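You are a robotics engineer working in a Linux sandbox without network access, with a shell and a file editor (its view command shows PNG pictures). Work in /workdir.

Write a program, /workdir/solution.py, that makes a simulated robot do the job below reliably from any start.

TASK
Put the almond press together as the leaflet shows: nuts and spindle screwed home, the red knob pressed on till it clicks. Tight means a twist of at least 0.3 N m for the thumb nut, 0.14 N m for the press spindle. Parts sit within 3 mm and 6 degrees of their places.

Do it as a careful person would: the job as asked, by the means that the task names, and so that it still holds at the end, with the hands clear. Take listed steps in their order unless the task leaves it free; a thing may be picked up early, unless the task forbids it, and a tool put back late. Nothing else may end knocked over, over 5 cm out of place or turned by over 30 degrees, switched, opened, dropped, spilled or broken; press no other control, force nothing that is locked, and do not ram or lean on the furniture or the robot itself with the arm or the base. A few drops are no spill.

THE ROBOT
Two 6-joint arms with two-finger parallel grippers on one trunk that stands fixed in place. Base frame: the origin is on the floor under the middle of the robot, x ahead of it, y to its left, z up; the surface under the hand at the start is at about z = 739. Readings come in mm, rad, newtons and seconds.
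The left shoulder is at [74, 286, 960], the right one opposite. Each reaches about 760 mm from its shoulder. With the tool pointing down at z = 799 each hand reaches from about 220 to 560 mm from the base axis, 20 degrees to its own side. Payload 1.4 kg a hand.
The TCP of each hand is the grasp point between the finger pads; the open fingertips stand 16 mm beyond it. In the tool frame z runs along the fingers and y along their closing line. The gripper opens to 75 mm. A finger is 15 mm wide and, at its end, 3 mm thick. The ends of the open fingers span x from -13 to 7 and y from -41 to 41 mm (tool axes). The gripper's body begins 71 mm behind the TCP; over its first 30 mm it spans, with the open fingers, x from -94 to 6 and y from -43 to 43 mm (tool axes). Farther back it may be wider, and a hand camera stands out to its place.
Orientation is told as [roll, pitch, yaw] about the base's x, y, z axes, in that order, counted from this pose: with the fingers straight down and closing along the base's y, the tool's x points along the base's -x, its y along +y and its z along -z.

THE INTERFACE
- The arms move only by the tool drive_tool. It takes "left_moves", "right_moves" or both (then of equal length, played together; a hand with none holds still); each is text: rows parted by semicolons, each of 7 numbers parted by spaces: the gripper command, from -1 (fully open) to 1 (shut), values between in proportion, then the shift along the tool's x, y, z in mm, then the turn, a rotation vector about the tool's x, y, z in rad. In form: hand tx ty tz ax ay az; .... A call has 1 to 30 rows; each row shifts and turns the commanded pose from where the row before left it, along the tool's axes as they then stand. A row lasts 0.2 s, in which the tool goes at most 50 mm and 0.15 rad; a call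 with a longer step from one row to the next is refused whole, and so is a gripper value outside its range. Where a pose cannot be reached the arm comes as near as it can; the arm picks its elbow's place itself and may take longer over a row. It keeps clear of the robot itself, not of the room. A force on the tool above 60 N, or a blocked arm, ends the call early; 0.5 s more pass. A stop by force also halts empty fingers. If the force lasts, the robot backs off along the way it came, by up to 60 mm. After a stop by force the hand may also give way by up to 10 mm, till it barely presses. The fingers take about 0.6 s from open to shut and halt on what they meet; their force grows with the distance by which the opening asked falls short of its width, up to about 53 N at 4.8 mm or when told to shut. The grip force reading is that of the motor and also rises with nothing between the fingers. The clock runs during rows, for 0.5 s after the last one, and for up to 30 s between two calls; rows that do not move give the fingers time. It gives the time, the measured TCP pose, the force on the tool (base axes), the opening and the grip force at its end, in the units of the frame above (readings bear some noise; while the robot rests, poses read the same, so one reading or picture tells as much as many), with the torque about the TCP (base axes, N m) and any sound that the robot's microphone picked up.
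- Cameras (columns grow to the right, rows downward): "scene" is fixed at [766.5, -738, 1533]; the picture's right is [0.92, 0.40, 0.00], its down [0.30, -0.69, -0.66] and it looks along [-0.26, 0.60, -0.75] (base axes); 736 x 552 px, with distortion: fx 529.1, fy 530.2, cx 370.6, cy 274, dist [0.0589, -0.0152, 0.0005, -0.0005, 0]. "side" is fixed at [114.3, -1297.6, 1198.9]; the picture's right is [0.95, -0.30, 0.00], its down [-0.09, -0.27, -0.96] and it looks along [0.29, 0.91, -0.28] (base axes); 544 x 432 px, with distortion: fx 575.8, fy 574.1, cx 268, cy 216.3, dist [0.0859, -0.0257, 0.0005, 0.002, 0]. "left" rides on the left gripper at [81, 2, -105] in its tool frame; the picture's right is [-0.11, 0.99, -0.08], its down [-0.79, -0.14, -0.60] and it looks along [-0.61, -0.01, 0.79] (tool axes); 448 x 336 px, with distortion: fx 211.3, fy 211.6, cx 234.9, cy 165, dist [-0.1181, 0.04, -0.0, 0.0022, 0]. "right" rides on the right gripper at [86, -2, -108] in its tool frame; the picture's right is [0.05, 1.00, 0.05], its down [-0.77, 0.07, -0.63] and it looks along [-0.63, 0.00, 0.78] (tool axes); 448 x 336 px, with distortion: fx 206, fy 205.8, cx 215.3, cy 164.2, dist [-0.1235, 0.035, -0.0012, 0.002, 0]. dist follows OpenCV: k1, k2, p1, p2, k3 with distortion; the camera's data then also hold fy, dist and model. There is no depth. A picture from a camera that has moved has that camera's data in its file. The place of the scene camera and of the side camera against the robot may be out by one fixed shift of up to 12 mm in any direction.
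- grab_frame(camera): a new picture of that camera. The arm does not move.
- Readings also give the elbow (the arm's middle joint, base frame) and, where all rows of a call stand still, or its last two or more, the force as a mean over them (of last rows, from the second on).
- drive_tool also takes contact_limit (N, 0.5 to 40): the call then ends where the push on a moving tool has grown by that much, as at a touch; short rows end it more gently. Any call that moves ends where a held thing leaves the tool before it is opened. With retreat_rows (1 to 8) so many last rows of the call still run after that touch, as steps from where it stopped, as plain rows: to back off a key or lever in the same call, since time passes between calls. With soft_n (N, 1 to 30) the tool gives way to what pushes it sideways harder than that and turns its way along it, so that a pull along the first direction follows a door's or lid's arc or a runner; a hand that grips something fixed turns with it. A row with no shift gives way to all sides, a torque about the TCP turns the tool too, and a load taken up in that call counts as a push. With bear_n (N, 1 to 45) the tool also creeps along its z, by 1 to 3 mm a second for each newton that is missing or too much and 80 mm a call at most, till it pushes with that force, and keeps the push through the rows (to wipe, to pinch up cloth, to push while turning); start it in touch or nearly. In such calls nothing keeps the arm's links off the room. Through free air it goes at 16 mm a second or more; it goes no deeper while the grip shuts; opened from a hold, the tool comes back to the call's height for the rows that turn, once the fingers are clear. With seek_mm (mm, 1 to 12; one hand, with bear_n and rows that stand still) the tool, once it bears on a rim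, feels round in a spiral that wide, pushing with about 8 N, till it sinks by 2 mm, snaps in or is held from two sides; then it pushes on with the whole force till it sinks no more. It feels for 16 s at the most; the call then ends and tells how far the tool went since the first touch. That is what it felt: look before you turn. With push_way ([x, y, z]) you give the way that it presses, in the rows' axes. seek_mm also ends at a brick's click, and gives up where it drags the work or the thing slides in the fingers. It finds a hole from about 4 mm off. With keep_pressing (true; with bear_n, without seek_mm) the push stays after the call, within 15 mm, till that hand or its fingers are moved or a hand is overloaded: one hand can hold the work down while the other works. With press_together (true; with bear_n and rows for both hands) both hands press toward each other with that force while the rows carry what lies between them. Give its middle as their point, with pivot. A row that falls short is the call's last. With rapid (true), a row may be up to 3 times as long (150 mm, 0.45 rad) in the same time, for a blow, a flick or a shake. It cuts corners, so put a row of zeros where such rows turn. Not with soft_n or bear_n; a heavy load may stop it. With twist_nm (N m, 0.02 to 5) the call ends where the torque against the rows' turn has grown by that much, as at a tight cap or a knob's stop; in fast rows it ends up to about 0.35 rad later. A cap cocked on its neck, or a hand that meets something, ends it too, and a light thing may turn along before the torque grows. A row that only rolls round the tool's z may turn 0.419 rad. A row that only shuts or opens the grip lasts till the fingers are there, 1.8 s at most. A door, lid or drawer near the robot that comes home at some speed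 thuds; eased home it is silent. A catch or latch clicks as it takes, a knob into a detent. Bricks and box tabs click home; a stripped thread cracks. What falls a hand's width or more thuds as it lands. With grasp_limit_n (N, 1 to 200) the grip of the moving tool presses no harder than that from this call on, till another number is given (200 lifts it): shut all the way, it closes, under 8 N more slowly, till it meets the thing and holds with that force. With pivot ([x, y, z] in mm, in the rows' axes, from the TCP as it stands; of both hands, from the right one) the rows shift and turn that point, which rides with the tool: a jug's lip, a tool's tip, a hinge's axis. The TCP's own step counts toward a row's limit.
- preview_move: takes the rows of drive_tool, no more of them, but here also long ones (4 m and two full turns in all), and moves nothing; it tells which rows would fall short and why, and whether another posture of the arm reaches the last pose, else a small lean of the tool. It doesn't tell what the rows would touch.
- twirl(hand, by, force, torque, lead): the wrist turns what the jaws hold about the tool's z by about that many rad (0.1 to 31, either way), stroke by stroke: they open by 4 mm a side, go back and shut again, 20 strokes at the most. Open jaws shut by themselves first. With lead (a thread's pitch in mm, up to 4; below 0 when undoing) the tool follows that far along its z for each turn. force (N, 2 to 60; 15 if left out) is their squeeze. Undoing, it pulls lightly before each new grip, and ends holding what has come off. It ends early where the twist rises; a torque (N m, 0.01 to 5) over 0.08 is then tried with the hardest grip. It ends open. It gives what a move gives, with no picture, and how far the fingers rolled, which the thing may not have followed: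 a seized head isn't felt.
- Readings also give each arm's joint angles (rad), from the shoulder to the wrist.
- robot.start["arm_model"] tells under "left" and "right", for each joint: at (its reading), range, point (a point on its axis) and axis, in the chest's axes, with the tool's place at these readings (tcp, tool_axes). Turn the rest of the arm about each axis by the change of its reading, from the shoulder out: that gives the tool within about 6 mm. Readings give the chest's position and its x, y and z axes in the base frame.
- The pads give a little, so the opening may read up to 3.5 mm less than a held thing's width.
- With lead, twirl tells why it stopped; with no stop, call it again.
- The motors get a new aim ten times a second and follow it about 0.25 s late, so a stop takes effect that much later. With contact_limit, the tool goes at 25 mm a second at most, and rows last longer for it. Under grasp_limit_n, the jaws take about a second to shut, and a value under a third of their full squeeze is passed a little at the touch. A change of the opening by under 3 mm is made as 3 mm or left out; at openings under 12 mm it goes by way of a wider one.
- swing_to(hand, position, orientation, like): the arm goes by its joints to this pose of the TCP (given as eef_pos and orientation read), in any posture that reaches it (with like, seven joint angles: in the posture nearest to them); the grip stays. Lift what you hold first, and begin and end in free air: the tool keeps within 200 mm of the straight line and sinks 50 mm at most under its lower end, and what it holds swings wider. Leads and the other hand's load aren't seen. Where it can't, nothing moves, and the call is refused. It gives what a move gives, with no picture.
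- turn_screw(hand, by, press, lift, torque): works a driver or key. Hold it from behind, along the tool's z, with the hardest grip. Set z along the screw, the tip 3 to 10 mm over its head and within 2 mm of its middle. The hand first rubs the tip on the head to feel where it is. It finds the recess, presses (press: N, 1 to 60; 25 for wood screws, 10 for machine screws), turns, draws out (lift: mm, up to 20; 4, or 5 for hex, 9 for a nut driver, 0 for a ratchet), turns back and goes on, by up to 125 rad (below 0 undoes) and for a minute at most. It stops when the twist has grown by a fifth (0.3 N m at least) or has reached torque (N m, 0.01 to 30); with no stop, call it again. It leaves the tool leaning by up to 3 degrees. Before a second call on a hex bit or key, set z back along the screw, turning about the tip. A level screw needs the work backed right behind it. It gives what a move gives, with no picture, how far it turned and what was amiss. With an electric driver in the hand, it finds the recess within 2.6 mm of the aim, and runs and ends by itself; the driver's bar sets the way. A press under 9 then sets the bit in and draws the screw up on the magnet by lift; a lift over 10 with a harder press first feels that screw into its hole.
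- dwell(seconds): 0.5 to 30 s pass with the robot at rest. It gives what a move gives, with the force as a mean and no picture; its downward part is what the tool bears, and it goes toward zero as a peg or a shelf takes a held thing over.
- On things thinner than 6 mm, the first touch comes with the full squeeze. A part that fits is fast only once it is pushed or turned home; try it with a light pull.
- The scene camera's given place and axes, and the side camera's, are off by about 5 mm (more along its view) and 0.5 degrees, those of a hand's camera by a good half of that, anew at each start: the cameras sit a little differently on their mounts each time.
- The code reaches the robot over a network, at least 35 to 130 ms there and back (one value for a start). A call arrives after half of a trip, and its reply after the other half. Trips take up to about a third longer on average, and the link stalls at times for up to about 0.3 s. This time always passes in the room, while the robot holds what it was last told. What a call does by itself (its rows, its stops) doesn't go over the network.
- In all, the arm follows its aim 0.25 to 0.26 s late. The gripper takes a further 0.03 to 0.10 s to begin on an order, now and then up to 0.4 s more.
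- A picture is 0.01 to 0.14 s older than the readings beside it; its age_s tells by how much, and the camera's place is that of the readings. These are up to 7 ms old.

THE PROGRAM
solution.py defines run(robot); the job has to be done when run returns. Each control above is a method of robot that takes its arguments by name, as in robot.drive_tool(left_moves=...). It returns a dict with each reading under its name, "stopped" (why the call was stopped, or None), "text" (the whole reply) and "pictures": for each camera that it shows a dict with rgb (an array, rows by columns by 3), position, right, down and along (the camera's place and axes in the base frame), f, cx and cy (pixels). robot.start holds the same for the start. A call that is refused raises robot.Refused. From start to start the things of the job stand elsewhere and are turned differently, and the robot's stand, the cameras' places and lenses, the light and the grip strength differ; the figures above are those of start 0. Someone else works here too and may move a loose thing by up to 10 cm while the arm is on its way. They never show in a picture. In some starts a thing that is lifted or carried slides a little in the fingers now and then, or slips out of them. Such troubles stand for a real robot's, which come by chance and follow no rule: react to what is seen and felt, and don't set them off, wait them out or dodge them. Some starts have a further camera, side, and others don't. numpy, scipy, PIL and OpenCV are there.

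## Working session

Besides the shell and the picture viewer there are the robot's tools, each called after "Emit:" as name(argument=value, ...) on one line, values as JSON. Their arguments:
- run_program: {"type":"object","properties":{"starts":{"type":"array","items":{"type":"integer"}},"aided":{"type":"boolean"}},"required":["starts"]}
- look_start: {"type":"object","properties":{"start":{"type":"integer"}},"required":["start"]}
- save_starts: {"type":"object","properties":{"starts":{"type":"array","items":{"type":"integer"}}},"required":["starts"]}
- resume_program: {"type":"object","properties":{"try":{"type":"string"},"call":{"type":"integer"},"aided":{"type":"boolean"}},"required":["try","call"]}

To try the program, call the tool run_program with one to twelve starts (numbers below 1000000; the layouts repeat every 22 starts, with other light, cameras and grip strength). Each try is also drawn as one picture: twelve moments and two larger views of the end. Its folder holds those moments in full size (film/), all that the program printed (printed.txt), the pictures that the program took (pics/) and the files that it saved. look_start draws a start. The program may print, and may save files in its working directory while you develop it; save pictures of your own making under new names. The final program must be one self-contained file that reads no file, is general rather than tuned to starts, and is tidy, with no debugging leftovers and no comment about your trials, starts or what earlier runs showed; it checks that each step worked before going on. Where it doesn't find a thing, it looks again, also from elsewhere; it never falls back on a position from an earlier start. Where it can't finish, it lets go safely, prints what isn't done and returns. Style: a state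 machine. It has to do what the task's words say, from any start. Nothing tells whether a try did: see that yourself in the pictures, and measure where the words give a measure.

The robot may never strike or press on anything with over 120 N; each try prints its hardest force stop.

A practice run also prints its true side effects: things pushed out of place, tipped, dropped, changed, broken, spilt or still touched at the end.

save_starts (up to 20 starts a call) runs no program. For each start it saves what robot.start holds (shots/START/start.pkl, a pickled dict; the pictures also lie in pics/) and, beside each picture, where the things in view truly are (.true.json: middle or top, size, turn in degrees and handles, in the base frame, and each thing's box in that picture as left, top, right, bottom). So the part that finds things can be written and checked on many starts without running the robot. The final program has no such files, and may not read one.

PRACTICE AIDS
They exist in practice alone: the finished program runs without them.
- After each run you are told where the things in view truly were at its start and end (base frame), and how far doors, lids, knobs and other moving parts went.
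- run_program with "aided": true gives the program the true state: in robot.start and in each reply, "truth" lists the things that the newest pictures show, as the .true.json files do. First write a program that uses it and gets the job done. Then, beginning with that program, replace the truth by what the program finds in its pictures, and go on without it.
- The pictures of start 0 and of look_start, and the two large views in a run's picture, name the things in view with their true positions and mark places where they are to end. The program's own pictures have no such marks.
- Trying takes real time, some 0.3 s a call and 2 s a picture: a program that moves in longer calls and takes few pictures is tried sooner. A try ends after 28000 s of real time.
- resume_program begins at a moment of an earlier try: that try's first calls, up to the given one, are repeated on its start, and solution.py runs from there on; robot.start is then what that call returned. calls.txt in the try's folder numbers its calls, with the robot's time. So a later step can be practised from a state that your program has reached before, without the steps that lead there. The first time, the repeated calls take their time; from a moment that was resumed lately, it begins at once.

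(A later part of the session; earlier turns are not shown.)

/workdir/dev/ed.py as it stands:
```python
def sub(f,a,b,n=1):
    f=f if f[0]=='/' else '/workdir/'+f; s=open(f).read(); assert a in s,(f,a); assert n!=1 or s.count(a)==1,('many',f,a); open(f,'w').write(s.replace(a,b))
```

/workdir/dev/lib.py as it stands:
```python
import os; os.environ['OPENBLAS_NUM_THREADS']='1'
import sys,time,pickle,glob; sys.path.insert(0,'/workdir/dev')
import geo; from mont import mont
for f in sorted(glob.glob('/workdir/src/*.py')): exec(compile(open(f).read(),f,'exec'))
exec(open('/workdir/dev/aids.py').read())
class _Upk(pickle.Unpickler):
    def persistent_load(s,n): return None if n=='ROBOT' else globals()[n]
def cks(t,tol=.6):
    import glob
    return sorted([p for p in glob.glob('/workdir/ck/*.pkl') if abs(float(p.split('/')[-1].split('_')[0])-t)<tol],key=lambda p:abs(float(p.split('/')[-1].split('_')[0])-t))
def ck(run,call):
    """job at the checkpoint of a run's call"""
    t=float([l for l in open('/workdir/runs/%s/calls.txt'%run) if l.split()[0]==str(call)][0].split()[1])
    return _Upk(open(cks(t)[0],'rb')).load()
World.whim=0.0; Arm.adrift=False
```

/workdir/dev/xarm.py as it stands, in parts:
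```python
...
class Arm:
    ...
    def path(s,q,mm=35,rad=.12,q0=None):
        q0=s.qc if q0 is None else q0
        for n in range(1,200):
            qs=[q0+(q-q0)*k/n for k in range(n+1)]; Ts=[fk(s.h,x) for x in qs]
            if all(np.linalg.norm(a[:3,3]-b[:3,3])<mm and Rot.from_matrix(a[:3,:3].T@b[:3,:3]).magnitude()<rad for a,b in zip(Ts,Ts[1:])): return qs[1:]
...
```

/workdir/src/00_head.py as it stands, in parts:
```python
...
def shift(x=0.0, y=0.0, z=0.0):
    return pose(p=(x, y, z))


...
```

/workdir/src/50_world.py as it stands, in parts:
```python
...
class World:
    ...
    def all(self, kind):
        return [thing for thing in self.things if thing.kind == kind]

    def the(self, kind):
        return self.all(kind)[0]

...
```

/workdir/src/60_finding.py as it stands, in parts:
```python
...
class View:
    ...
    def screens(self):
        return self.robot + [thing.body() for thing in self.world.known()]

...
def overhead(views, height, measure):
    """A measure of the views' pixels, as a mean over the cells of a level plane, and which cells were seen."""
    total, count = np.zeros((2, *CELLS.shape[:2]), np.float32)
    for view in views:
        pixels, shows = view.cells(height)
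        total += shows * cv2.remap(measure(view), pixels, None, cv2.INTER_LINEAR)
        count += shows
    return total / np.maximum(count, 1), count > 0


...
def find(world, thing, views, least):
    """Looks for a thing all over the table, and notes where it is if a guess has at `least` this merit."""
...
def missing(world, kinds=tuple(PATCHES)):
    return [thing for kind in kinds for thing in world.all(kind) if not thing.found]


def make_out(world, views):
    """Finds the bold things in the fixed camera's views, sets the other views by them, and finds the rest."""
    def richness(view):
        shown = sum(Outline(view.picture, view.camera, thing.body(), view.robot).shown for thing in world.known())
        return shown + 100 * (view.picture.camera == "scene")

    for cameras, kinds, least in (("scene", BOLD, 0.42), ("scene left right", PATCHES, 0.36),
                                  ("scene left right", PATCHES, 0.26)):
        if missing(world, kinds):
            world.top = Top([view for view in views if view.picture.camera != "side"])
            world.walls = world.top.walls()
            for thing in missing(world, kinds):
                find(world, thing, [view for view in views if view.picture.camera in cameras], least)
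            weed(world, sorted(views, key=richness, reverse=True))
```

View /workdir/v/a.png

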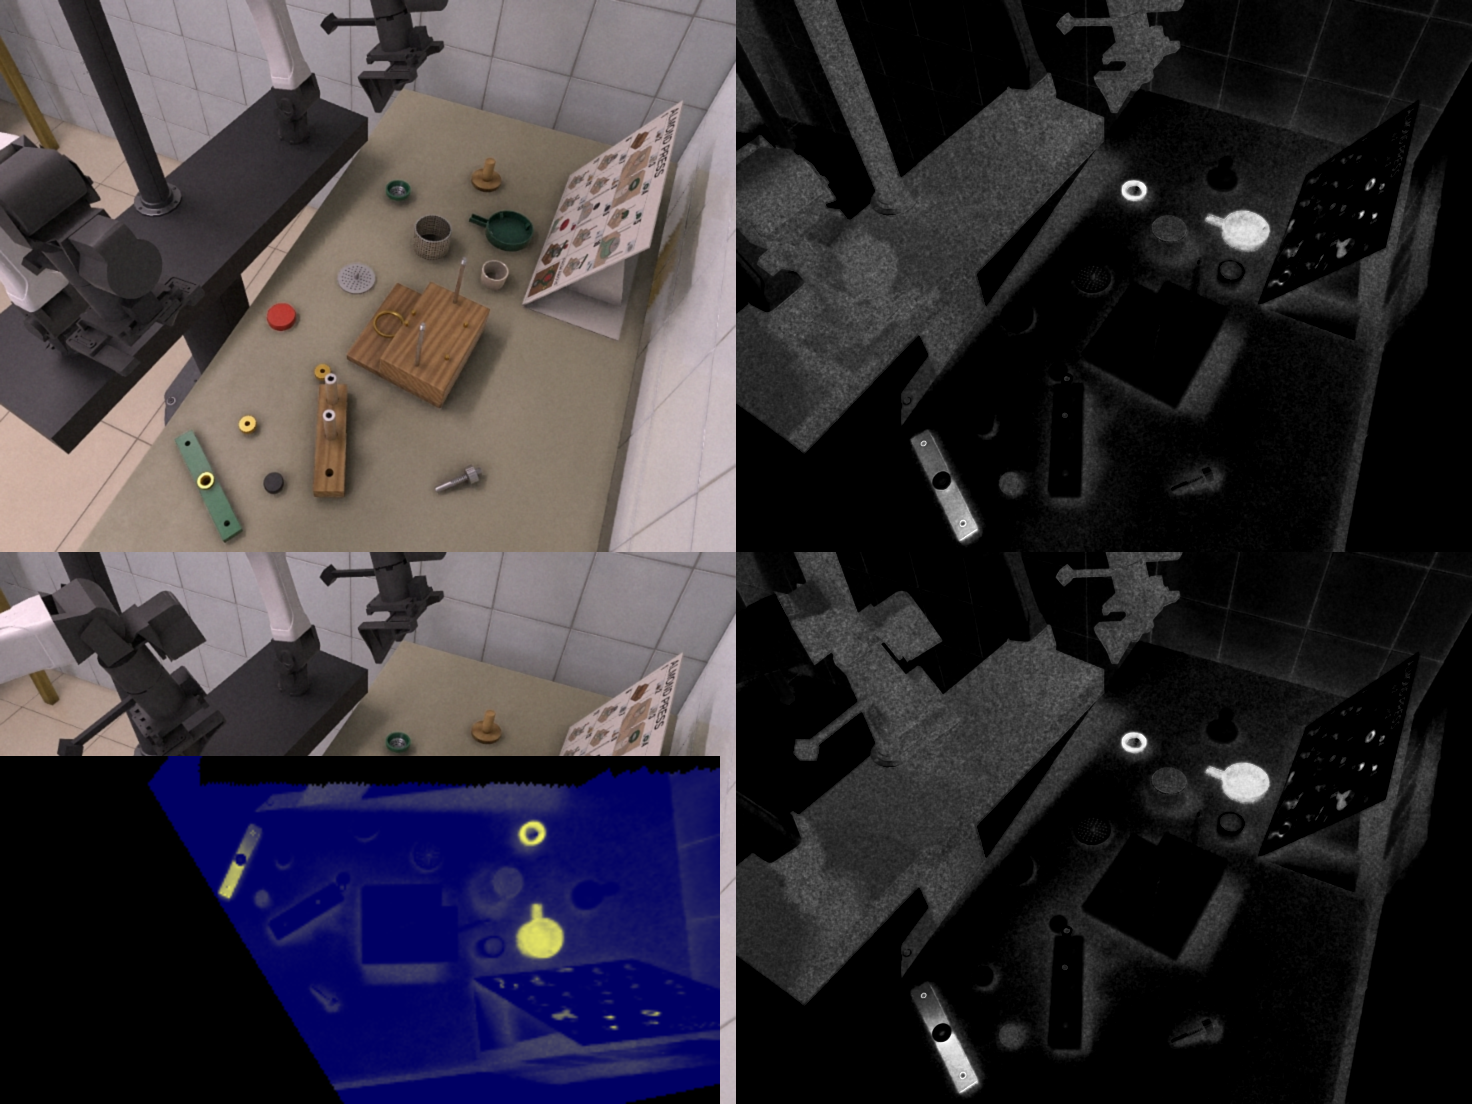

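```bash
cd /workdir && python3 - <<'E'
import sys; sys.path.insert(0,'dev')
from ed import sub
f='src/60_finding.py'
sub(f,'''    for view in views:
        view.known = view.screens()
''','''    if thing.kind in ("yoke", "holder"):
        boldest = sorted(likely, key=lambda pair: -pair[0])[:2]
        likely += [(patch, T @ shift(along)) for patch, T in boldest for along in (-90, -60, -30, 30, 60, 90)]
    for view in views:
        view.known = view.screens()
''')
sub(f,'''            for thing in missing(world, kinds):
                find(''','''            for nut in world.all("nut"):
                nut.found &= world.the("yoke").found  # the yoke's boss looks like a nut
            for thing in missing(world, kinds):
                find(''')
E
(timeout 550 python3 dev/t_find.py 114 91 94 95 96 104 107 0 1 2 3 4 5 6 7 8 > /tmp/a.txt &  timeout 550 python3 dev/t_find.py 110 112 115 117 126 9 10 11 12 13 14 15 16 17 18 19 > /tmp/b.txt; wait); cat /tmp/a.txt /tmp/b.txt
```

```text
114 17s ds -0.005 z 2.2 err [-7. -2.] [1.  0.5] leaf [nan nan] 0.93 0.58 missing [] wrong [] top 6 190 710
91 17s ds 0.008 z -3.2 err [ 1. -2.] [1.1 2.3] leaf [nan nan] 1.01 0.37 missing [] wrong [] top -1 245 610
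94 21s ds -0.000 z -1.4 err [3. 0.] [0.3 0.6] leaf [-1. 10.] 0.95 0.49 missing ['spindle'] wrong [] top 6 230 445
95 25s ds -0.000 z -0.8 err [-3. -3.] [0.8 1.2] leaf [nan nan] 0.92 0.55 missing [] wrong [] top 9 210 455
96 20s ds -0.002 z -0.1 err [-3.  0.] [1.3 1. ] leaf [  53. -146.] 1.02 0.28 missing [] wrong ['leaflet'] top 13 235 715
104 16s ds 0.005 z -4.7 err [ 7. -4.] [0.8 1.6] leaf [nan nan] 0.93 0.44 missing [] wrong [] top 8 265 395
107 18s ds 0.009 z -3.6 err [-7.  3.] [1.9 3.9] leaf [nan nan] 0.95 0.51 missing [] wrong [] top 9 240 720
0 17s ds -0.002 z -0.0 err [ 5. -2.] [0.9 0.9] leaf [2. 4.] 0.94 0.57 missing [] wrong [] top 4 235 545
1 18s ds -0.001 z -0.8 err [ 0. -3.] [0.9 0.6] leaf [nan nan] 1.05 0.51 missing [] wrong [] top -15 270 510
2 16s ds -0.002 z -1.4 err [5. 3.] [0.5 1.2] leaf [-0. 15.] 0.92 0.54 missing [] wrong [] top 6 245 505
3 17s ds 0.004 z -1.6 err [-8.  1.] [0.5 1.3] leaf [nan nan] 0.99 0.58 missing [] wrong [] top -1 235 620
4 16s ds -0.000 z -0.6 err [-2. -2.] [0.8 1.4] leaf [nan nan] 0.94 0.56 missing [] wrong [] top 7 190 700
5 15s ds -0.000 z 0.8 err [-3.  2.] [0.8 0.9] leaf [nan nan] 1.00 0.58 missing [] wrong [] top -15 260 585
6 21s ds 0.000 z -0.8 err [ 0. -1.] [0.8 1.1] leaf [-1.  6.] 0.96 0.50 missing [] wrong [] top 6 230 445
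7 16s ds -0.002 z -0.1 err [-2.  2.] [0.8 0.6] leaf [-6.  8.] 0.92 0.46 missing [] wrong [] top 9 210 445
8 15s ds 0.004 z -4.5 err [-5. -1.] [0.9 1.3] leaf [-10.   9.] 1.03 0.52 missing [] wrong [] top 13 235 715
110 16s ds -0.003 z -1.6 err [-2. -1.] [0.7 0.7] leaf [nan nan] 0.94 0.53 missing [] wrong [] top 4 230 545
112 16s ds 0.005 z -3.8 err [0. 1.] [0.7 1.7] leaf [nan nan] 0.95 0.52 missing [] wrong [] top 6 240 505
115 16s ds -0.000 z -1.1 err [-1. -0.] [1.  3.1] leaf [nan nan] 0.96 0.49 missing [] wrong [] top -15 265 590
117 24s ds 0.003 z -1.6 err [ 0. -0.] [0.9 1.4] leaf [nan nan] 0.91 0.48 missing ['basket'] wrong [] top 9 210 460
126 17s ds 0.008 z -6.4 err [-4. -3.] [1.  2.4] leaf [nan nan] 0.91 0.50 missing [] wrong [] top 8 245 415
9 17s ds 0.005 z -3.9 err [10.  0.] [1.2 2.1] leaf [nan nan] 0.97 0.49 missing [] wrong [] top -12 215 830
10 17s ds 0.010 z -4.3 err [1. 1.] [1.5 2.4] leaf [nan nan] 0.94 0.58 missing [] wrong [] top 3 240 720
11 17s ds 0.010 z -4.3 err [2. 3.] [1.5 2. ] leaf [nan nan] 0.98 0.46 missing [] wrong [] top 1 265 520
12 19s ds 0.002 z -1.7 err [ 2. -0.] [0.6 0.6] leaf [nan nan] 1.00 0.54 missing [] wrong [] top 8 275 745
13 17s ds -0.001 z -2.1 err [ 5. -1.] [0.6 0.8] leaf [nan nan] 0.98 0.49 missing [] wrong [] top 12 230 770
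14 18s ds -0.002 z -2.8 err [ 2. -3.] [0.9 1.1] leaf [nan nan] 0.92 0.55 missing [] wrong [] top 1 290 790
15 19s ds 0.014 z -6.6 err [0. 1.] [2.1 3.9] leaf [nan nan] 0.93 0.59 missing [] wrong [] top 6 240 745
16 15s ds 0.006 z -2.0 err [ 4. -3.] [0.7 1.6] leaf [nan nan] 0.91 0.59 missing [] wrong [] top 9 255 400
17 21s ds 0.002 z -3.5 err [4. 1.] [0.8 2. ] leaf [nan nan] 0.91 0.49 missing [] wrong [] top 10 285 740
18 19s ds 0.006 z -1.7 err [-1.  1.] [0.5 1.4] leaf [-6. 11.] 0.99 0.52 missing [] wrong [] top 14 175 375
19 19s ds 0.011 z -4.6 err [-3.  3.] [1.2 3.8] leaf [nan nan] 1.07 0.42 missing [] wrong [] top 10 235 770
```

```bash
cd /workdir && cat src/70_gripping.py src/75_handling.py
```

```text
# ---------------------------------------------------------------- choosing grips

# How each part is held: the height of the fingertips on it, its width there, the room to leave beside each
# finger, the squeeze (N), its weight (N), and into how many like positions it can be turned.
Hold = collections.namedtuple("Hold", "tip width room squeeze weight turns")
HOLDS = {
    "cup": Hold(25, 51, 9, 25, 0.3, 36), "strainer": Hold(14, 54.6, 9, 30, 0.2, 36), "pan": Hold(7, 3, 9, 200, 0.8, 1),
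    "sieve": Hold(6.5, 9, 9, 200, 0.4, 36), "basket": Hold(38, 3, 9, 200, 0.6, 36), "ram": Hold(48, 22.8, 8, 200, 0.4, 36),
    "cap": Hold(2.5, 31.2, 8, 200, 0.1, 36), "tube": Hold(56, 19, 9, 200, 0.4, 36), "yoke": Hold(2.5, 30.6, 8, 200, 1.0, 2),
    "nut": Hold(4, 28, 8, 200, 0.2, 36), "spindle": Hold(57, 26.2, 8, 200, 0.5, 36), "knob": Hold(3, 54.6, 9, 200, 0.2, 36)}
# What lies too far off for that is fetched by the flats of its head, or aslant by the near side of its rim.
FAR_HOLDS = {"spindle": Hold(6.5, 14, 14, 200, 0.5, 1), "strainer": Hold(14.5, 6, 10.5, 200, 0.2, 36),
             "cup": Hold(25, 6, 10.5, 200, 0.3, 36), "basket": Hold(46, 6, 10.5, 200, 0.6, 36), "pan": Hold(12, 6, 10.5, 200, 0.8, 1)}
RIM_RADII = {"strainer": 25.6, "cup": 23.3, "basket": 36.3, "pan": 47.0}
BITE = np.array([0.5, 0.0, 9.0])  # the middle of the pads' ends, in tool axes
TILTS = np.radians([-25, -12, 0, 10, 20, 28, 35, 41, 46, 50, 55, 62, 70])

Plan = collections.namedtuple("Plan", "cost arm grip")


def gape(hold):
    return min(hold.width + 2 * hold.room, WIDE_OPEN)


def hold_for(thing, grip):
    """In the usual hold the jaws close square to the thing's axis."""
    return (HOLDS if abs(grip[2, 1]) < 0.1 else FAR_HOLDS)[thing.kind]


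def slanted(grip, angle):
    """A grip that is rocked about the pads' ends, which raises one jaw above the other."""
    return grip @ pose(rx(angle), BITE) @ pose(p=-BITE)


def headroom(thing):
    """How far above its grip the hand comes in and lifts off."""
    return 60.0 if thing.kind == "tube" else 35.0 + (thing.seat.depth if thing.seat else 0)


def spins(count):
    return pose(rz(np.arange(count) * 2 * PI / count))


def grip_pose(tip, toward, tilt):
    """The tool's pose with the pads over the point `tip`, and their lowest corner level with it."""
    R = hand_axes(toward, tilt)
    return pose(R, tip + UP * (5.7 * math.cos(tilt) + 8 * abs(math.sin(tilt))) - R @ BITE)


def grips(thing):
    """Tool poses in a thing's frame that hold it, and the turns of the thing that leave them as good."""
    size, hold = thing.scale.value[0], HOLDS[thing.kind]
    if thing.kind == "spindle" and lean(thing.T) > 1:
        level = thing.T[:3, :3].T @ rz(bearing(thing.T[:3, 2]))
        axes = [level @ hand_axes(toward, tilt) for toward in (0, PI) for tilt in np.radians(np.arange(-32, 47, 6))]
        round_head = [pose(R, -R @ (BITE - 2 * UP)) for R in axes]
        on_its_flats = [pose(level) @ grip_pose(size * FAR_HOLDS["spindle"].tip * UP - 1.5 * heading(toward), toward, tilt)
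                        for toward in (-1.75, -PI / 2, -1.4, 1.4, PI / 2, 1.75) for tilt in np.radians([35, 42, 48, 52, 55])]
        return shift(z=size * 62.5) @ np.array(round_head + on_its_flats), spins(1)
    radius, angles = RIM_RADII.get(thing.kind, 0), [PI / 2]
    if thing.kind == "pan":  # between its ribs, and away from its spout
        angles = [a + b for a in (0, PI / 2, PI) for b in (-0.35, -0.17, 0, 0.17, 0.35)]
    on_wall = [(radius * heading(angle), angle + s * PI / 2, s) for angle in angles for s in (-1, 1)]
    places = on_wall if thing.kind in ("pan", "basket", "yoke") else [(np.zeros(3), 0, 0)]
    poses = [grip_pose(size * (spot + hold.tip * UP), toward, tilt) for spot, toward, _ in places for tilt in TILTS]
    if radius:
        poses += [slanted(grip_pose(size * (spot + FAR_HOLDS[thing.kind].tip * UP), toward, 0), -s * slant)
                  for spot, toward, s in on_wall for slant in (0.45, 0.6, 0.7, 0.8)]
    return np.array(poses), spins(hold.turns if hold.turns > 2 else 1)


def effort(space, poses, rise, opening):
    """How awkward it is to come straight down on each of some tool poses from `rise` mm above; inf if it can't be."""
    arm, shape = space.arm, poses.shape[:-2]
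    poses = poses.reshape(-1, 4, 4)
    q = arm.solve(np.array([shift(z=share * rise) @ poses for share in (0, 0.4, 1)]))
    cost, able = np.full(len(poses), np.inf), np.flatnonzero(roomy(arm, q).all(0))
    if len(able):
        q = q[:, able]
        middles, radii = arm.balls(q.reshape(-1, 6), np.tile(np.broadcast_to(opening, shape).ravel()[able], 3))
        radii = radii + np.minimum(0.06 * norm(middles[0] - poses[able[0], :3, 3]) - 1.5, 4)
        gaps = space.gaps(middles, radii, table=False).reshape(3, -1).min(0)
        floor = (middles[:len(able), :, 2] - radii)[:, radii > 9].min(-1) - space.level
        slant = np.arccos(-poses[able, 2, 2].clip(-1, 1))
        strain = (0.5 * q[0, :, 4] ** 2 + 0.15 * q[0, :, 5] ** 2 + np.maximum(1 - q[..., 2].min(0), 0) ** 2 * 3
                  + (slant - 0.15) ** 2 + 2 / (1 + np.maximum(gaps, 0) / 2) + arm.world.whim * arm.world.rng.random(len(able)))
        cost[able] = np.where((gaps > -0.5) & (floor > 0), strain, np.inf)
    return cost.reshape(shape)


class Grips:
    """The ways to hold a thing, and the effort of taking it so with either arm where it now lies."""

    def __init__(self, world, thing, without=()):
        self.thing, self.arms, self.without = thing, list(world.arms.values()), [thing, *without]
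        poses, self.turns = grips(thing)
        hand = np.vstack([HAND_BALLS, *([*apply(arm.camera.value, [0, 0, -12]), 19] for arm in self.arms)])
        self.poses = np.array([T for T in poses
                               if (thing.body(np.eye(4)).distance(apply(T, hand[:, :3])) > hand[:, 3] + 4).all()])
        holds = [hold_for(thing, T) for T in self.poses]
        self.gapes, self.usual = np.array(list(map(gape, holds))), np.array([hold is HOLDS[thing.kind] for hold in holds])
        self.taking = self.efforts(thing.T @ self.turns, headroom(thing)) + 4 * ~self.usual

    def efforts(self, places, rise, extra=(), narrower=0.0):
        """By arm, by pose of the thing and by grip."""
        return np.array([effort(Space(arm, but=self.without, extra=extra, alone=True), places[..., None, :, :] @ self.poses,
                                rise, self.gapes - narrower) for arm in self.arms])

    def fitting(self, seat):
        """The effort of taking the thing into a seat, by arm and by grip."""
        places = seat.pose() @ spins(HOLDS[self.thing.kind].turns)
        steep = (places[:, None] @ self.poses)[..., 2, 2] < -0.45
        return np.where(steep & self.usual, self.efforts(places, seat.depth + 14, narrower=6), np.inf).min(1)

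    def plan(self, later=0.0):
        """The easiest way to take the thing, counting the efforts that follow. None if there is none."""
        costs = self.taking.min(1) + later
        arm, grip = np.unravel_index(costs.argmin(), costs.shape)
        if costs.min() < np.inf:
            return Plan(costs.min(), self.arms[arm], self.turns[self.taking[arm, :, grip].argmin()] @ self.poses[grip])
        return None


def hindrance(world, thing):
    """The loose part that most keeps the hands from a thing, or None."""
    loose = [other for other in world.known() if other.kind in HOLDS and not other.seat and other is not thing]
    plan = Grips(world, thing, without=loose).plan()
    if not plan:
        return None
    (middles,), radii = plan.arm.balls(plan.arm.solve(thing.T @ plan.grip)[None], gape(thing.kind))
    gaps = {other: (other.body().distance(middles) - radii).min() for other in loose}
    return min((other for other in loose if gaps[other] < 10), key=gaps.get, default=None)


def handiest(arm, targets, rise):
    """Of some poses for the held thing, the one that the arm takes it to most easily."""
    efforts = effort(Space(arm, alone=True), targets @ inv(arm.held.value), rise, arm.opening + 8)
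    if efforts.min() == np.inf:
        raise Trouble(f"the {arm.held.kind} cannot be set down as it is held")
    return efforts.argmin()
# ---------------------------------------------------------------- picking up and setting down

class Seat:
    """Where a part belongs: a place on its host, and how deep it goes in or over from the top."""

    def __init__(self, world, kind, host, place, depth):
        self.base, self.host = world.the("base"), world.the(host)
        self.kind, self.place, self.nominal_depth = kind, place, depth

    @property
    def depth(self):
        return self.nominal_depth * self.host.scale.value[0]

    def pose(self, height=0.0):
        return pose(self.base.T[:3, :3], self.host.point(*self.place)[:3, 3] + height * UP)

    def nearest(self, thing):
        """Of the like poses that a part can have here, the one nearest to its own."""
        return min(self.pose() @ spins(HOLDS[self.kind].turns), key=lambda T: norm(gap(T, thing.T)[3:]))

    def take(self, thing):
        """Notes that a part has been left here, and may have sunk the rest of its way."""
        T = self.nearest(thing)
        x, y, height = thing.at - T[:3, 3]
        thing.seat = self
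        thing.put(self.base, shift(x / 2, y / 2, np.clip(height / 3, 0, 5)) @ T,
                  flat(1.2 + math.hypot(x, y) / 3, 0.03, np.clip(height / 3, 1.5, 5), 0.025))

    def holds(self, thing):
        """Whether a part sits right. One that has sunk into a deep seat is centred by it, whatever it seems."""
        miss = gap(self.nearest(thing), thing.T)
        return norm(miss[:2]) < min(self.depth, 8) and miss[2] < 3 and norm(miss[3:5]) < 0.09 and abs(miss[5]) < 0.09


def grasp(arm, T, rise, width, squeeze):
    """Comes straight down on a tool pose and shuts the jaws on something of about this width."""
    above = shift(z=rise) @ T
    arm.follow(arm.line(above, 40.0), settle=3)
    arm.move(T, speed=30.0, within=1.5)
    arm.shut(squeeze)
    if not max(width - 5.5, 0.4) < arm.opening < width + 5.5:
        raise Trouble(f"the jaws shut to {arm.opening:.1f} mm, not to {width:.0f}")


def pick(plan, thing):
    """Takes a thing up after a close look. False, with nothing touched, if the plan no longer suits."""
    arm, hold, rise = plan.arm, hold_for(thing, plan.grip), headroom(thing)
    world, planned = arm.world, thing.T @ plan.grip
    arm.asked = WIDE_OPEN
    travel(arm, arm.solve(shift(z=rise) @ planned))
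    if not still_there(world, arm.side, thing):
        search(world, thing)
        return False
    T = thing.T @ plan.grip
    if norm(gap(planned, T) * [1, 1, 0.5, 0, 0, 60]) > 8 or np.isnan(arm.solve(np.array([T, shift(z=rise) @ T]))).any():
        return False
    arm.asked = gape(hold)
    grasp(arm, T, rise - 8, hold.width * world.size, hold.squeeze)
    # A rim that is pinched aslant rocks into line with the pads, as far as their opening tells.
    slant, slant_left = math.asin(plan.grip[2, 1]) * (thing.kind in RIM_RADII), max(arm.opening - 3, 0) / 9
    bite, ideal = pose(p=BITE), inv(slanted(plan.grip, slant - np.clip(slant, -slant_left, slant_left)))
    slid = gap(bite, inv(arm.T) @ T @ bite) * [1, 0, 1, 0, 1, 0]
    thing.put(arm, arm.T @ nudge(bite, slid) @ inv(bite) @ ideal, np.zeros(6))
    firm, pinched = [1.2, 0.4, 1.0, 0.012, 0.025, 0.02], [1.2, 0.8, 1, 0.05 + 0.2 * abs(slant), 0.04, 0.1]
    thing.loosen(thing.play(BITE, firm if hold.width > 8 else pinched))
    arm.held, arm.load, thing.seat = thing, hold.weight, None
    arm.follow(arm.line(shift(z=rise) @ T, 35.0))
    return True


def let_go(arm):
    """Opens the jaws round the held thing and draws the hand off upward."""
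    kind, arm.held, arm.load = arm.held.kind, None, 0.0
    arm.open(arm.opening + 2 * HOLDS[kind].room - 2)
    withdraw(arm, 60.0 if kind == "tube" else 35.0)


def back_off(arm):
    """Lifts the hand off whatever it is at, with the jaws opened unless they still hold a part."""
    if arm.held and (arm.slipped or arm.opening < 0.3):
        arm.held.put(arm.world.table, arm.held.T, np.zeros(6))
        arm.held, arm.load = None, 0.0
    arm.take_over()
    if not arm.held and arm.asked < 10:
        arm.open(arm.opening + 16)
    for _ in range(5):
        here, above = Space(arm).clearance(np.array([arm.q, arm.solve(shift(z=35) @ arm.T)]))
        if here < 12 and not above < min(here, 0) - 8:
            withdraw(arm, 35)


def withdraw(arm, rise):
    """Lifts the hand straight up, as far as the arm goes."""
    path = arm.solve(np.array([shift(z=share * rise) @ arm.T for share in eased(2 + int(rise / 8))]))
    path = path[~np.isnan(path[:, 0])]
    if len(path):
        arm.follow(path, touching=True)


def carry(arm, target):
    """Takes the held thing to a pose in free air, and sees how it sits in the jaws by now."""
    thing, world = arm.held, arm.world
    travel(arm, arm.through([target @ inv(thing.value)])[0])
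    picture = world.picture(arm.side)
    world.anchor(picture, but=[thing])
    world.track(picture, thing, [thing.play(BITE, k * np.array([1, 0.1, 1, 0.01, 0.03, 0.005])) for k in (0.5, 4)])


def set_down(arm, targets):
    """Sets the held thing on the table at one of some poses."""
    thing, world = arm.held, arm.world
    target = inv(world.table.T) @ targets[handiest(arm, targets, 30)]
    carry(arm, shift(z=30) @ world.table.T @ target)
    target = world.table.T @ target
    arm.move(shift(z=6) @ target @ inv(thing.value), speed=30.0)
    arm.follow(arm.line(shift(z=-3) @ target @ inv(thing.value), 10.0), touching=True)
    thing.put(world.table, pose(target[:3, :3], [*thing.at[:2], target[2, 3]]), flat(1.2, 0.015))
    let_go(arm)
    if not still_there(world, arm.side, thing):
        search(world, thing)


class Fitting:
    """Brings the held part into its seat, watched by both hands' cameras and the fixed one."""

    def __init__(self, arm, seat):
        self.arm, self.world, self.thing, self.seat = arm, arm.world, arm.held, seat
        turns = spins(HOLDS[seat.kind].turns)
        self.turn = turns[handiest(arm, seat.pose() @ turns, seat.depth + 14)]
        self.cameras = [arm.side, "scene"]

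    def tool(self, height, aside=(0, 0)):
        """The tool pose that has the part so high above its seat."""
        return shift(*aside) @ self.seat.pose(height) @ self.turn @ inv(self.thing.value)

    def height(self):
        return self.thing.at[2] - self.seat.pose()[2, 3]

    def watch(self):
        parts = [thing for thing in self.world.known() if thing.seat or thing.kind == "base" or thing is self.thing]
        return measure(self.world, self.cameras, parts)[self.thing]

    def approach(self):
        arm, helper = self.arm, self.world.other(self.arm)
        carry(arm, self.seat.pose(self.seat.depth + 14) @ self.turn)
        if look_at(helper, self.thing.at, [self.thing, self.seat.host], unlike=arm.camera.T[:3, 3]):
            self.cameras.append(helper.side)
        self.watch()

    def line_up(self, aside):
        """Sets the wrist so that a dip of the shoulder alone leads the part into the seat's mouth."""
        arm = self.arm
        for attempt in range(6):
            mouth = arm.pinpoint(self.tool(self.seat.depth, aside), self.thing.value[:3, 3])
            if attempt == 5 or norm((mouth - arm.q)[3:] * [250, 180, 80]) < 0.45:
                return mouth
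            arm.turn_joints(np.concatenate([arm.q[:3], mouth[3:]]), 2, settle=4)

    def dip(self, mouth, depth):
        goal, reach = self.arm.q, self.arm.reach(self.thing.at) - 20
        goal[1] = mouth[1] + depth / reach
        self.arm.turn_joints(goal, 2 + int(abs(goal[1] - self.arm.q[1]) * reach / 1.6), touching=True)

    def enter(self):
        """Pecks at the mouth, looking anew each time and trying ever further round it, till the part goes in."""
        arm, thing, depth = self.arm, self.thing, self.seat.depth
        for attempt in range(12):
            aside = 0.9 * math.sqrt(max(attempt - 1, 0)) * heading(2.4 * attempt)[:2]
            arm.move(self.tool(depth + 4.5, aside), speed=20.0, within=2.0)
            self.watch()
            self.dip(self.line_up(aside), min(depth + 3, 8))
            if self.height() < max(depth - 4, 1.8):
                return
            thing.loosen(thing.play(BITE, [0.5, 0.1, 0.5, 0.01, 0.02, 0.003]))
            withdraw(arm, 5)
        raise Trouble(f"the {thing.kind} does not go in")

    def lower(self):
        """Takes the part down to the bottom of its seat, with a small circling where it sticks."""
        arm = self.arm
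        arm.follow(arm.line(self.tool(-3), 18.0), touching=True)
        for radius in (2, 3.5, 5):
            if self.height() < 2.5:
                return
            circle = [self.tool(max(self.height() - 8, -3), radius * heading(a)[:2]) for a in np.linspace(0, 2 * PI, 12)]
            arm.follow(arm.through([arm.T, *circle]), touching=True)
            arm.follow(arm.line(self.tool(-3), 18.0), touching=True)

    def release(self):
        self.seat.take(self.thing)
        let_go(self.arm)


def watch_press(world, cameras, pushed=1.0):
    """Measures the press as it stands, which a hand may have pushed by about so many mm."""
    base = world.the("base")
    base.loosen(flat(pushed, 0.012 * pushed))
    return measure(world, cameras, [base, *(thing for thing in world.known() if thing.seat)])


def inspect(world, thing, cameras):
    """Measures a part at its seat, and again from new places unless it plainly sits right. False if it isn't there."""
    if cameras and watch_press(world, cameras)[thing] >= 0.5 and thing.seat.holds(thing):
        return True
    near, far = sorted(world.arms.values(), key=lambda arm: arm.reach(thing.at))
    make_way(near)
    look_at(near, thing.at, [thing])
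    look_at(far, thing.at, [thing], unlike=near.camera.T[:3, 3])
    thing.loosen(flat(2.0, 0.05, 2.5, 0.05))
    return watch_press(world, [near.side, far.side, "scene"])[thing] >= 0.3
```

```bash
cd /workdir && cat src/85_fastening.py src/40_arm.py
```

```text
# ---------------------------------------------------------------- screwing and pressing

# For each threaded part: where the pads bite on it, its pitch, its way from the thread's start to home,
# the twist (N m) that counts as tight, and the twist to stop at.
Thread = collections.namedtuple("Thread", "bite pitch travel tight enough")
THREADED = {"nut": Thread(12.5, 1.25, 8.7, 0.3, 0.5), "spindle": Thread(63.5, 3.0, 9.5, 0.14, 0.3)}
STROKE = 1.7


class Screwing:
    """Turns a part down its thread from above, stroke by stroke."""

    def __init__(self, world, thing):
        self.world, self.thing, self.thread = world, thing, THREADED[thing.kind]
        self.arm = min(world.arms.values(), key=lambda arm: abs(arm.reach(thing.at) - 300))
        self.place, self.toward = thing.at, bearing(thing.at - SHOULDER[self.arm.side])
        self.gape = HOLDS[thing.kind].width + 20
        self.advance = self.thread.pitch * STROKE / PI

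    def tool(self, roll, lift=0.0):
        """The tool's pose at a roll of the wrist, as upright as the wrist can bend."""
        R = hand_axes(self.toward, np.arange(0, 0.25, 0.005), roll)
        poses = pose(R, self.thing.at + UP * (self.thread.bite * self.world.size + lift) - R @ BITE)
        return poses[np.isnan(self.arm.solve(poses)[:, 0]).argmin()]

    def left(self):
        """How far (mm) the part seems to be from home."""
        return self.thing.at[2] - self.thing.seat.pose(-self.thread.travel)[2, 3]

    def roll(self, end, step=0.125, way=np.zeros(3)):
        start = self.angle()
        shares = np.linspace(0, 1, 2 + int(abs(end - start) / step))[1:]
        poses = [pose(p=share * way) @ self.tool(start + share * (end - start)) for share in shares]
        self.arm.follow(self.arm.through(poses), settle=0, touching=True)

    def angle(self):
        return rotvec(hand_axes(self.toward).T @ self.arm.T[:3, :3])[2]

    def twist(self):
        """The torque against the wrist's turn, with its own friction."""
        return self.world.reply[f"{self.arm.side}_wrist_torque"][2]

    def shut(self, squeeze):
        self.arm.shut(squeeze)
        if abs(self.arm.opening - HOLDS[self.thing.kind].width * self.world.size) > 4:
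            raise Trouble(f"the jaws missed the {self.thing.kind}")

    def come(self):
        arm = self.arm
        make_way(arm)
        arm.asked = self.gape
        travel(arm, arm.through([self.tool(-STROKE, 25)])[0])
        watch_press(self.world, [arm.side, "scene"])
        arm.move(self.tool(-STROKE), speed=30.0, within=2.0)

    def go_back(self, sunk):
        """Lets go of the part, which should have gone down by so much, and winds the wrist back."""
        self.thing.correct(np.array([0, 0, -sunk, 0, 0, 0]))
        self.thing.loosen(flat(0.1, height=0.3 * self.thread.pitch, tip=0.003))
        self.arm.open(self.gape)
        self.roll(-STROKE)
        watch_press(self.world, [self.arm.side], pushed=2.5)

    def stroke(self):
        """One quick turn of the wrist, with a squeeze so light that the pads slip once the part is home.

        A press that has crept away is drawn back meanwhile.
        """
        back = np.clip(self.place - self.thing.at, -6, 6)
        self.shut(14)
        with contextlib.suppress(Slip):
            self.roll(STROKE, way=np.array([*back[:2], -self.advance - 0.5]))
        self.go_back(self.advance)

    def tighten(self):
        """Turns in small steps with the hardest grip. Gives the greatest twist that the part has taken."""
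        self.roll(0.1 - STROKE, 0.025)
        friction, most, asked, end = np.clip(self.twist(), 0.07, 0.15), 0.0, self.angle(), STROKE
        self.shut(HARDEST)
        with contextlib.suppress(Slip):
            while asked < end and most < self.thread.enough:
                asked += 0.035 if self.twist() - friction > 0.06 or asked < 0.25 - STROKE else 0.12
                self.roll(asked, 0.05)
                most = max(most, self.twist() - friction)
                if most > 0.25:  # from here on the whole press might turn along
                    end = min(end, asked + 0.6)
            self.arm.relax()
        self.go_back(self.advance * (asked + STROKE) / (2 * STROKE))
        return most


def press_on(world, thing):
    """Presses a part down with the shut fingertips, harder and harder. True once it has clicked."""
    arm = min(world.arms.values(), key=lambda arm: arm.reach(thing.at))

    def tool(height):
        # At this tilt the push runs through the wrist.
        R = hand_axes(bearing(thing.at - SHOULDER[arm.side]), 0.17)
        return pose(R, thing.point(z=15)[:3, 3] + height * UP - R @ [6, 0, 15])

    make_way(arm)
    arm.asked = 8.0
    travel(arm, arm.through([tool(15)])[0])
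    watch_press(world, [arm.side, "scene"])
    arm.move(tool(4), speed=20.0, within=2.0)
    arm.follow(arm.line(tool(-2), 10.0), touching=True)
    for force in range(8, 50, 8):
        if "snap" not in world.heard:
            arm.follow(arm.through([tool(-3)] * 4), wrench=np.array([0, 0, -force, 0, 0, 0]))
    arm.relax()
    withdraw(arm, 25)
    return "snap" in world.heard
# ---------------------------------------------------------------- the arms

class Trouble(Exception):
    """A step did not go as planned."""


class Slip(Trouble):
    """The jaws have lost their hold."""


WIDE_OPEN, HARDEST = 75.0, 200.0
ROW_TIME = 0.2
STIFFNESS = np.array([80.0, 80.0, 80.0, 10.0, 10.0, 10.0])  # N m per rad
FRICTION = np.array([7, 6, 4, 20, 18, 16]) * 1e-3  # rad by which a moving joint trails its aim
FRICTION_PER_NM = np.array([0, 2.7, 2.7, 12, 12, 0]) * 1e-3

# How an arm truly stands against its readings: rows of six numbers, with their spreads.
MOUNT, OFFSET, FLEX, PLAY, SLACK = range(5)
ARM_ERRORS = np.array([[0, 0, -3, 0, -0.014, 0], [0] * 6, [0, 0, 0, 0.012, 0.012, 0],
                       [0.003, 0, 0, 0.001, 0.003, 0.002], [0] * 6])
ARM_SIGMAS = np.array([[10, 3, 4, 0.004, 0.006, 0], [0.01, 0.01, 0.01, 0.04, 0.03, 0.04],
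                       [0, 0.001, 0.001, 0.008, 0.008, 0], [0.001, 0, 0, 0.001, 0.001, 0.001],
                       [0.002, 0.002, 0.003, 0.004, 0.003, 0.003]])

# Balls (x, y, z, radius) that cover a finger, y counted outward from its pad, and the rest of the hand.
FINGER_BALLS = np.array([
    (5.5, 1.5, 13.5, 2), (-5, 1.5, 13.5, 2), (0, 1.5, 13.5, 2), (5.5, 2, 5, 2.5), (-3, 2, 5, 2.5), (-12.5, 2, 5, 2.5),
    (5, 3, -5, 3), (-8, 3, -5, 3), (-22, 3, -5, 3), (4, 4, -15, 4), (-13, 4, -15, 4), (-31, 4, -15, 4),
    (2, 6, -27, 6), (-18, 6, -27, 6), (-41, 6, -27, 6), (-1, 9, -40, 9), (-26, 9, -40, 9), (-54, 9, -40, 9),
    (-3, 12, -56, 13), (-26, 12, -56, 13), (-48, 12, -56, 13), (-68, 12, -58, 13), (-87, 12, -61, 13)], float)
HAND_BALLS = np.array([
    *[(x, y, -82, 20) for x in (-11, -44, -77) for y in (-30, 0, 30)],
    *[(-44, 0, z, 34) for z in (-115, -145, -175)], *[(x, 0, -116, 10) for x in (5, 25, 45, 65)]], float)


def eased(count):
    """Shares of a way, one for each row, that set out and arrive gently."""
    return (1 - np.cos(PI * np.arange(1, count + 1) / count)) / 2


def senses_along(start, path):
    """Which way each joint has to be pulled: before it sets out, and then at each point of the path."""
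    senses = np.zeros((len(path) + 1, 6))
    for row, goal in zip(senses[1:], path):
        moves = abs(goal - start) > 7e-4
        row[:] = np.sign(goal - start) * moves
        start = np.where(moves, goal, start)
    for rows in (senses[::-1], senses):
        for before, row in zip(rows, rows[1:]):
            row[:] = np.where(row == 0, before, row)
    return senses


class Arm(Estimate):
    """One arm. Its methods speak of true poses and joint angles, and allow for the joints' friction."""

    def __init__(self, world, side, reply):
        super().__init__(world.belief, ARM_ERRORS, ARM_SIGMAS.ravel())
        self.world, self.side = world, side
        self.motor = self.angles_in(reply)
        self.lash = np.zeros(6)
        self.extra_lag = np.zeros((2, 6))
        self.aim, self.adrift = None, False
        self.asked, self.opening = WIDE_OPEN, reply[f"{side}_opening"]
        self.held, self.slipped = None, False
        self.load, self.push = 0.0, np.zeros(6)
        self.lens = Picture(side, reply["pictures"][side])
        bracket = inv(forward(side, self.motor)[0]) @ self.lens.told
        self.camera = Frame(world.belief, self, bracket, [3, 3, 3, 0.005, 0.005, 0.005])

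    # ---- where it is

    def angles_in(self, reply):
        q = np.array(reply[f"{self.side}_joint angles"], float)[[0, 1, 3, 4, 5, 6]] - [0, 0, 0, 0, PI / 2, 0]
        if self.side == "left":
            q[[0, 4, 5]] *= -1
        axes = Rotation.from_euler("xyz", reply[f"{self.side}_orientation"]).as_matrix() @ FINGERS_DOWN
        weights = np.repeat([0.007, 1.3], 3)
        J = weights[:, None] * jacobian(self.side, q)
        miss = weights * gap(forward(self.side, q)[0], pose(axes, reply[f"{self.side}_eef_pos"]))
        return q + np.linalg.solve(J.T @ J + np.eye(6), J.T @ miss)

    def read(self, reply):
        motor = self.angles_in(reply)
        moved, self.motor = motor - self.motor, motor
        self.lash = np.clip(self.lash + moved / 0.003, -1, 1)
        keep = np.ones((5, 6))
        keep[SLACK] = math.exp(-norm(moved) / 0.5)
        self.value = self.value * keep
        self.loosen((ARM_SIGMAS * np.sqrt(1 - keep ** 2)).ravel(), keep.ravel())
        self.opening = reply[f"{self.side}_opening"]

    def correct(self, error):
        self.value = self.value + error.reshape(5, 6)

    def bias(self, q):
        return self.value[OFFSET] + self.value[FLEX] * own_weight(self.side, q) + self.value[SLACK]

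    @property
    def q(self):
        return self.motor + self.bias(self.motor) - self.value[PLAY] * self.lash

    @property
    def mount(self):
        return nudge(pose(p=SHOULDER[self.side]), self.value[MOUNT]) @ pose(p=-SHOULDER[self.side])

    @property
    def T(self):
        return self.tool_at(self.q)

    def tool_at(self, q):
        return self.mount @ forward(self.side, q)[0]

    def solve(self, T):
        """Joint angles for tool poses; nan where they are out of reach."""
        q = inverse(self.side, inv(self.mount) @ T)
        motor = q - self.value[OFFSET]
        return np.where(((motor > JOINT_LOW) & (motor < JOINT_HIGH)).all(-1, keepdims=True), q, np.nan)

    def twists(self):
        _, points, axes = forward(self.side, self.q)
        joints = turn_twists(apply(self.mount, points), axes)
        return self.link(np.hstack([pose_twists(np.eye(3), SHOULDER[self.side]), joints,
                                    joints * own_weight(self.side, self.motor), -joints * self.lash, joints]))

    def bodies(self, q=None):
        """The two fingers, then the rest of the arm, as they stand or at other joint angles."""
        T, points, axes = forward(self.side, self.q if q is None else q)
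        T, (_, shoulder, elbow, wrist, knuckle, _) = self.mount @ T, apply(self.mount, points)
        crook = elbow + 58 * np.cross(unit(wrist - elbow), axes[2])
        limbs = ((knuckle, knuckle - 88 * axes[4], 32), (wrist - 35 * axes[3], wrist + 35 * axes[3], 34),
                 (crook, wrist, 30), (elbow - 45 * axes[2], elbow + 45 * axes[2], 45), (shoulder, elbow, 34))
        return [*(Body(FINGERS[s], T @ shift(y=s * self.opening / 2)) for s in (-1, 1)), Body(PALM, T),
                Body(HAND_CAMERA, T @ self.camera.value), *(limb(*ends) for ends in limbs)]

    def balls(self, q, opening):
        """Middles (n, m, 3) and radii (m) of balls that cover the arm at joint angles (n, 6) and one or n openings."""
        T, points, axes = forward(self.side, q)
        hand = np.vstack([FINGER_BALLS * [1, -1, 1, 1], FINGER_BALLS, HAND_BALLS, [*apply(self.camera.value, [0, 0, -12]), 19]])
        parting = np.outer(np.repeat([-0.5, 0.5, 0], [len(FINGER_BALLS), len(FINGER_BALLS), len(HAND_BALLS) + 1]), [0, 1, 0])
        _, shoulder, elbow, wrist, knuckle, _ = points.swapaxes(0, 1)
        crook = elbow + 58 * np.cross(unit(wrist - elbow), axes[:, 2])
        limbs = [knuckle - 58 * axes[:, 4], *np.linspace(wrist, crook, 7), *np.linspace(elbow, shoulder, 7)[:4]]
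        middles = np.concatenate([apply(T, hand[:, :3] + np.multiply.outer(opening, parting)), np.stack(limbs, 1)], 1)
        return apply(self.mount, middles), np.concatenate([hand[:, 3], np.full(len(limbs), 44.0)])

    # ---- moving it

    def give(self, q, wrench):
        """How far the aims have to lead for the TCP to exert a force (N) and a torque (N m)."""
        return jacobian(self.side, q).T @ (np.repeat([1e-3, 1.0], 3) * wrench) / STIFFNESS

    def lead(self, q, sense):
        """How far the aims have to lead for the joints to move in these senses."""
        band = FRICTION + FRICTION_PER_NM * abs(own_weight(self.side, q))
        learnt = (self.extra_lag[0] * (1 - sense) + self.extra_lag[1] * (1 + sense)) / 2
        return sense * band + learnt + self.give(q, np.array([0, 0, self.load, 0, 0, 0]))

    def take_over(self):
        """Sets the aim, which rows only shift, to where the arm stands. Close to the robot's body that has to wait."""
        T = forward(self.side, np.clip(self.motor, JOINT_LOW, JOINT_HIGH))[0]
        self.aim, self.push, self.adrift = inverse(self.side, T), np.zeros(6), True
        orientation = Rotation.from_matrix(T[:3, :3] @ FINGERS_DOWN).as_euler("xyz")
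        with contextlib.suppress(Trouble):
            self.world.call("swing_to", hand=self.side, position=T[:3, 3].tolist(), orientation=orientation.tolist())
            self.adrift = False

    def rows(self, aims):
        """Each row's text and the aim at its end."""
        last, before = self.aim, forward(self.side, self.aim)[0]
        for aim in aims:
            whole = gap(before, forward(self.side, aim)[0])
            for q in np.linspace(last, aim, 2 + int(max(norm(whole[:3]) / 45, norm(whole[3:]) / 0.135)))[1:]:
                after = forward(self.side, q)[0]
                numbers = [1 - 2 * self.asked / WIDE_OPEN, *gap(np.eye(4), inv(before) @ after)]
                yield " ".join(f"{number:.6f}" for number in numbers), q
                before = after
            last = aim

    def send(self, aims, **options):
        rows = list(self.rows(np.clip(aims, JOINT_LOW - 0.015, JOINT_HIGH + 0.015)))
        for first in range(0, len(rows), 30):
            texts, ends = zip(*rows[first:first + 30])
            reply = self.world.call("drive_tool", **{f"{self.side}_moves": "; ".join(texts)}, **options)
            self.aim = ends[-1]
            if reply["stopped"] or ("out of reach" in reply["text"] and not options):
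                why = reply["stopped"] or "out of reach"
                self.slipped = "left the tool" in why
                self.take_over()
                raise (Slip if self.slipped else Trouble)(f"the {self.side} arm stopped: {why}")

    def follow(self, path, settle=2, wrench=None, touching=False):
        """Moves through joint angles, one a row, and builds up `wrench` along the way."""
        play = self.value[PLAY]
        links = np.vstack([self.motor - play * self.lash, path - self.bias(path - self.value[OFFSET])])
        senses = senses_along(links[0], links[1:])
        motors = links + play * np.where(senses == 0, self.lash, senses)
        aims = [motor + self.lead(motor, sense) for motor, sense in zip(motors, senses)]
        pushes = np.linspace(self.push, np.zeros(6) if wrench is None else wrench, len(aims))
        aims, self.push = [aim + self.give(aim, push) for aim, push in zip(aims, pushes)], pushes[-1]
        before = self.motor
        self.send(aims + aims[-1:] * settle)
        turned = np.where(senses[-1] > 0, links[-1] - links.min(0), links.max(0) - links[-1]) > 0.008
        self.lash = np.where(turned & (senses[0] != senses[-1]), senses[-1], self.lash)
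        if self.adrift:
            self.take_over()
        elif wrench is None and not touching:
            self.learn(motors[-1] - self.motor, senses[-1], turned | ((self.motor - before) * senses[-1] > 0.0015))

    def learn(self, short, sense, moved):
        """Notes by how much the joints fell short; one that has not budged needs a little more yet."""
        if abs(short).max() > 0.07:
            self.take_over()
            raise Trouble(f"the {self.side} arm is held back")
        change = np.where(moved, 0.7 * short, sense * 0.0025)
        self.extra_lag = np.clip(self.extra_lag + change * [sense < 0, sense > 0], -0.03, 0.03)

    def line(self, T, speed):
        """Joint angles along the straight way to T, at about `speed` mm/s."""
        start = self.T
        way = gap(start, T)
        count = max(2, math.ceil(max(norm(way[:3]), 200 * norm(way[3:])) / (speed * ROW_TIME)))
        return self.through([nudge(start, share * way) for share in eased(count)])

    def through(self, poses):
        path = self.solve(np.array(poses))
        if np.isnan(path[-1]).any():
            raise Trouble(f"the {self.side} arm does not reach there")
        return path[~np.isnan(path[:, 0])]

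    def move(self, T, speed=60.0, within=None):
        """Goes straight to T, and mends what is left till the TCP is `within` so many mm."""
        self.follow(self.line(T, speed), settle=3 if within else 1)
        for _ in range(4 if within else 0):
            left = gap(self.T, T)
            if norm(left[:3]) < within and norm(left[3:]) < 0.012 * within:
                break
            self.follow(self.line(T, 15.0), settle=3)

    def pinpoint(self, T, spot):
        """Joint angles that put a spot of the tool's frame where it lies at the tool pose T.

        The turret and the elbow, which move in jerks, stay as they are.
        """
        q, free, asked = self.q, [1, 3, 4, 5], [0, 1, 2, 5]
        for _ in range(3):
            now = self.tool_at(q) @ pose(p=spot)
            _, points, axes = forward(self.side, q)
            J = turn_twists(apply(self.mount, points) - now[:3, 3], axes)[asked][:, free] * [[1], [1], [1], [80]]
            miss = gap(now, T @ pose(p=spot))[asked] * [1, 1, 1, 80]
            q[free] += np.linalg.solve(J.T @ J + 200 * np.eye(4), J.T @ miss)
        return q

    def turn_joints(self, goal, rows, **options):
        self.follow(np.linspace(self.q, goal, rows + 1)[1:], **options)

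    def reach(self, points):
        """Level distance from the shoulder."""
        return norm(np.asarray(points)[..., :2] - self.mount[:2, 3] - SHOULDER[self.side] @ self.mount[:2, :3].T)

    def shut(self, squeeze):
        self.asked, self.slipped = 0.0, False
        self.send([self.aim] * 3, grasp_limit_n=squeeze)

    def open(self, opening):
        """Opening from a hold may reset the robot's aim."""
        self.asked = min(opening, WIDE_OPEN)
        self.send([self.aim] * 2, grasp_limit_n=HARDEST)
        self.take_over()

    def relax(self):
        """Takes all push off the joints."""
        self.push = np.zeros(6)
        self.send(np.linspace(self.aim, self.motor + self.lead(self.motor, np.zeros(6)), 5)[1:])


def limb(a, b, radius):
    along = unit(b - a)
    return Body([Round(FINGER, radius, 0, norm(b - a))], pose(swing(UP, along), a))
```

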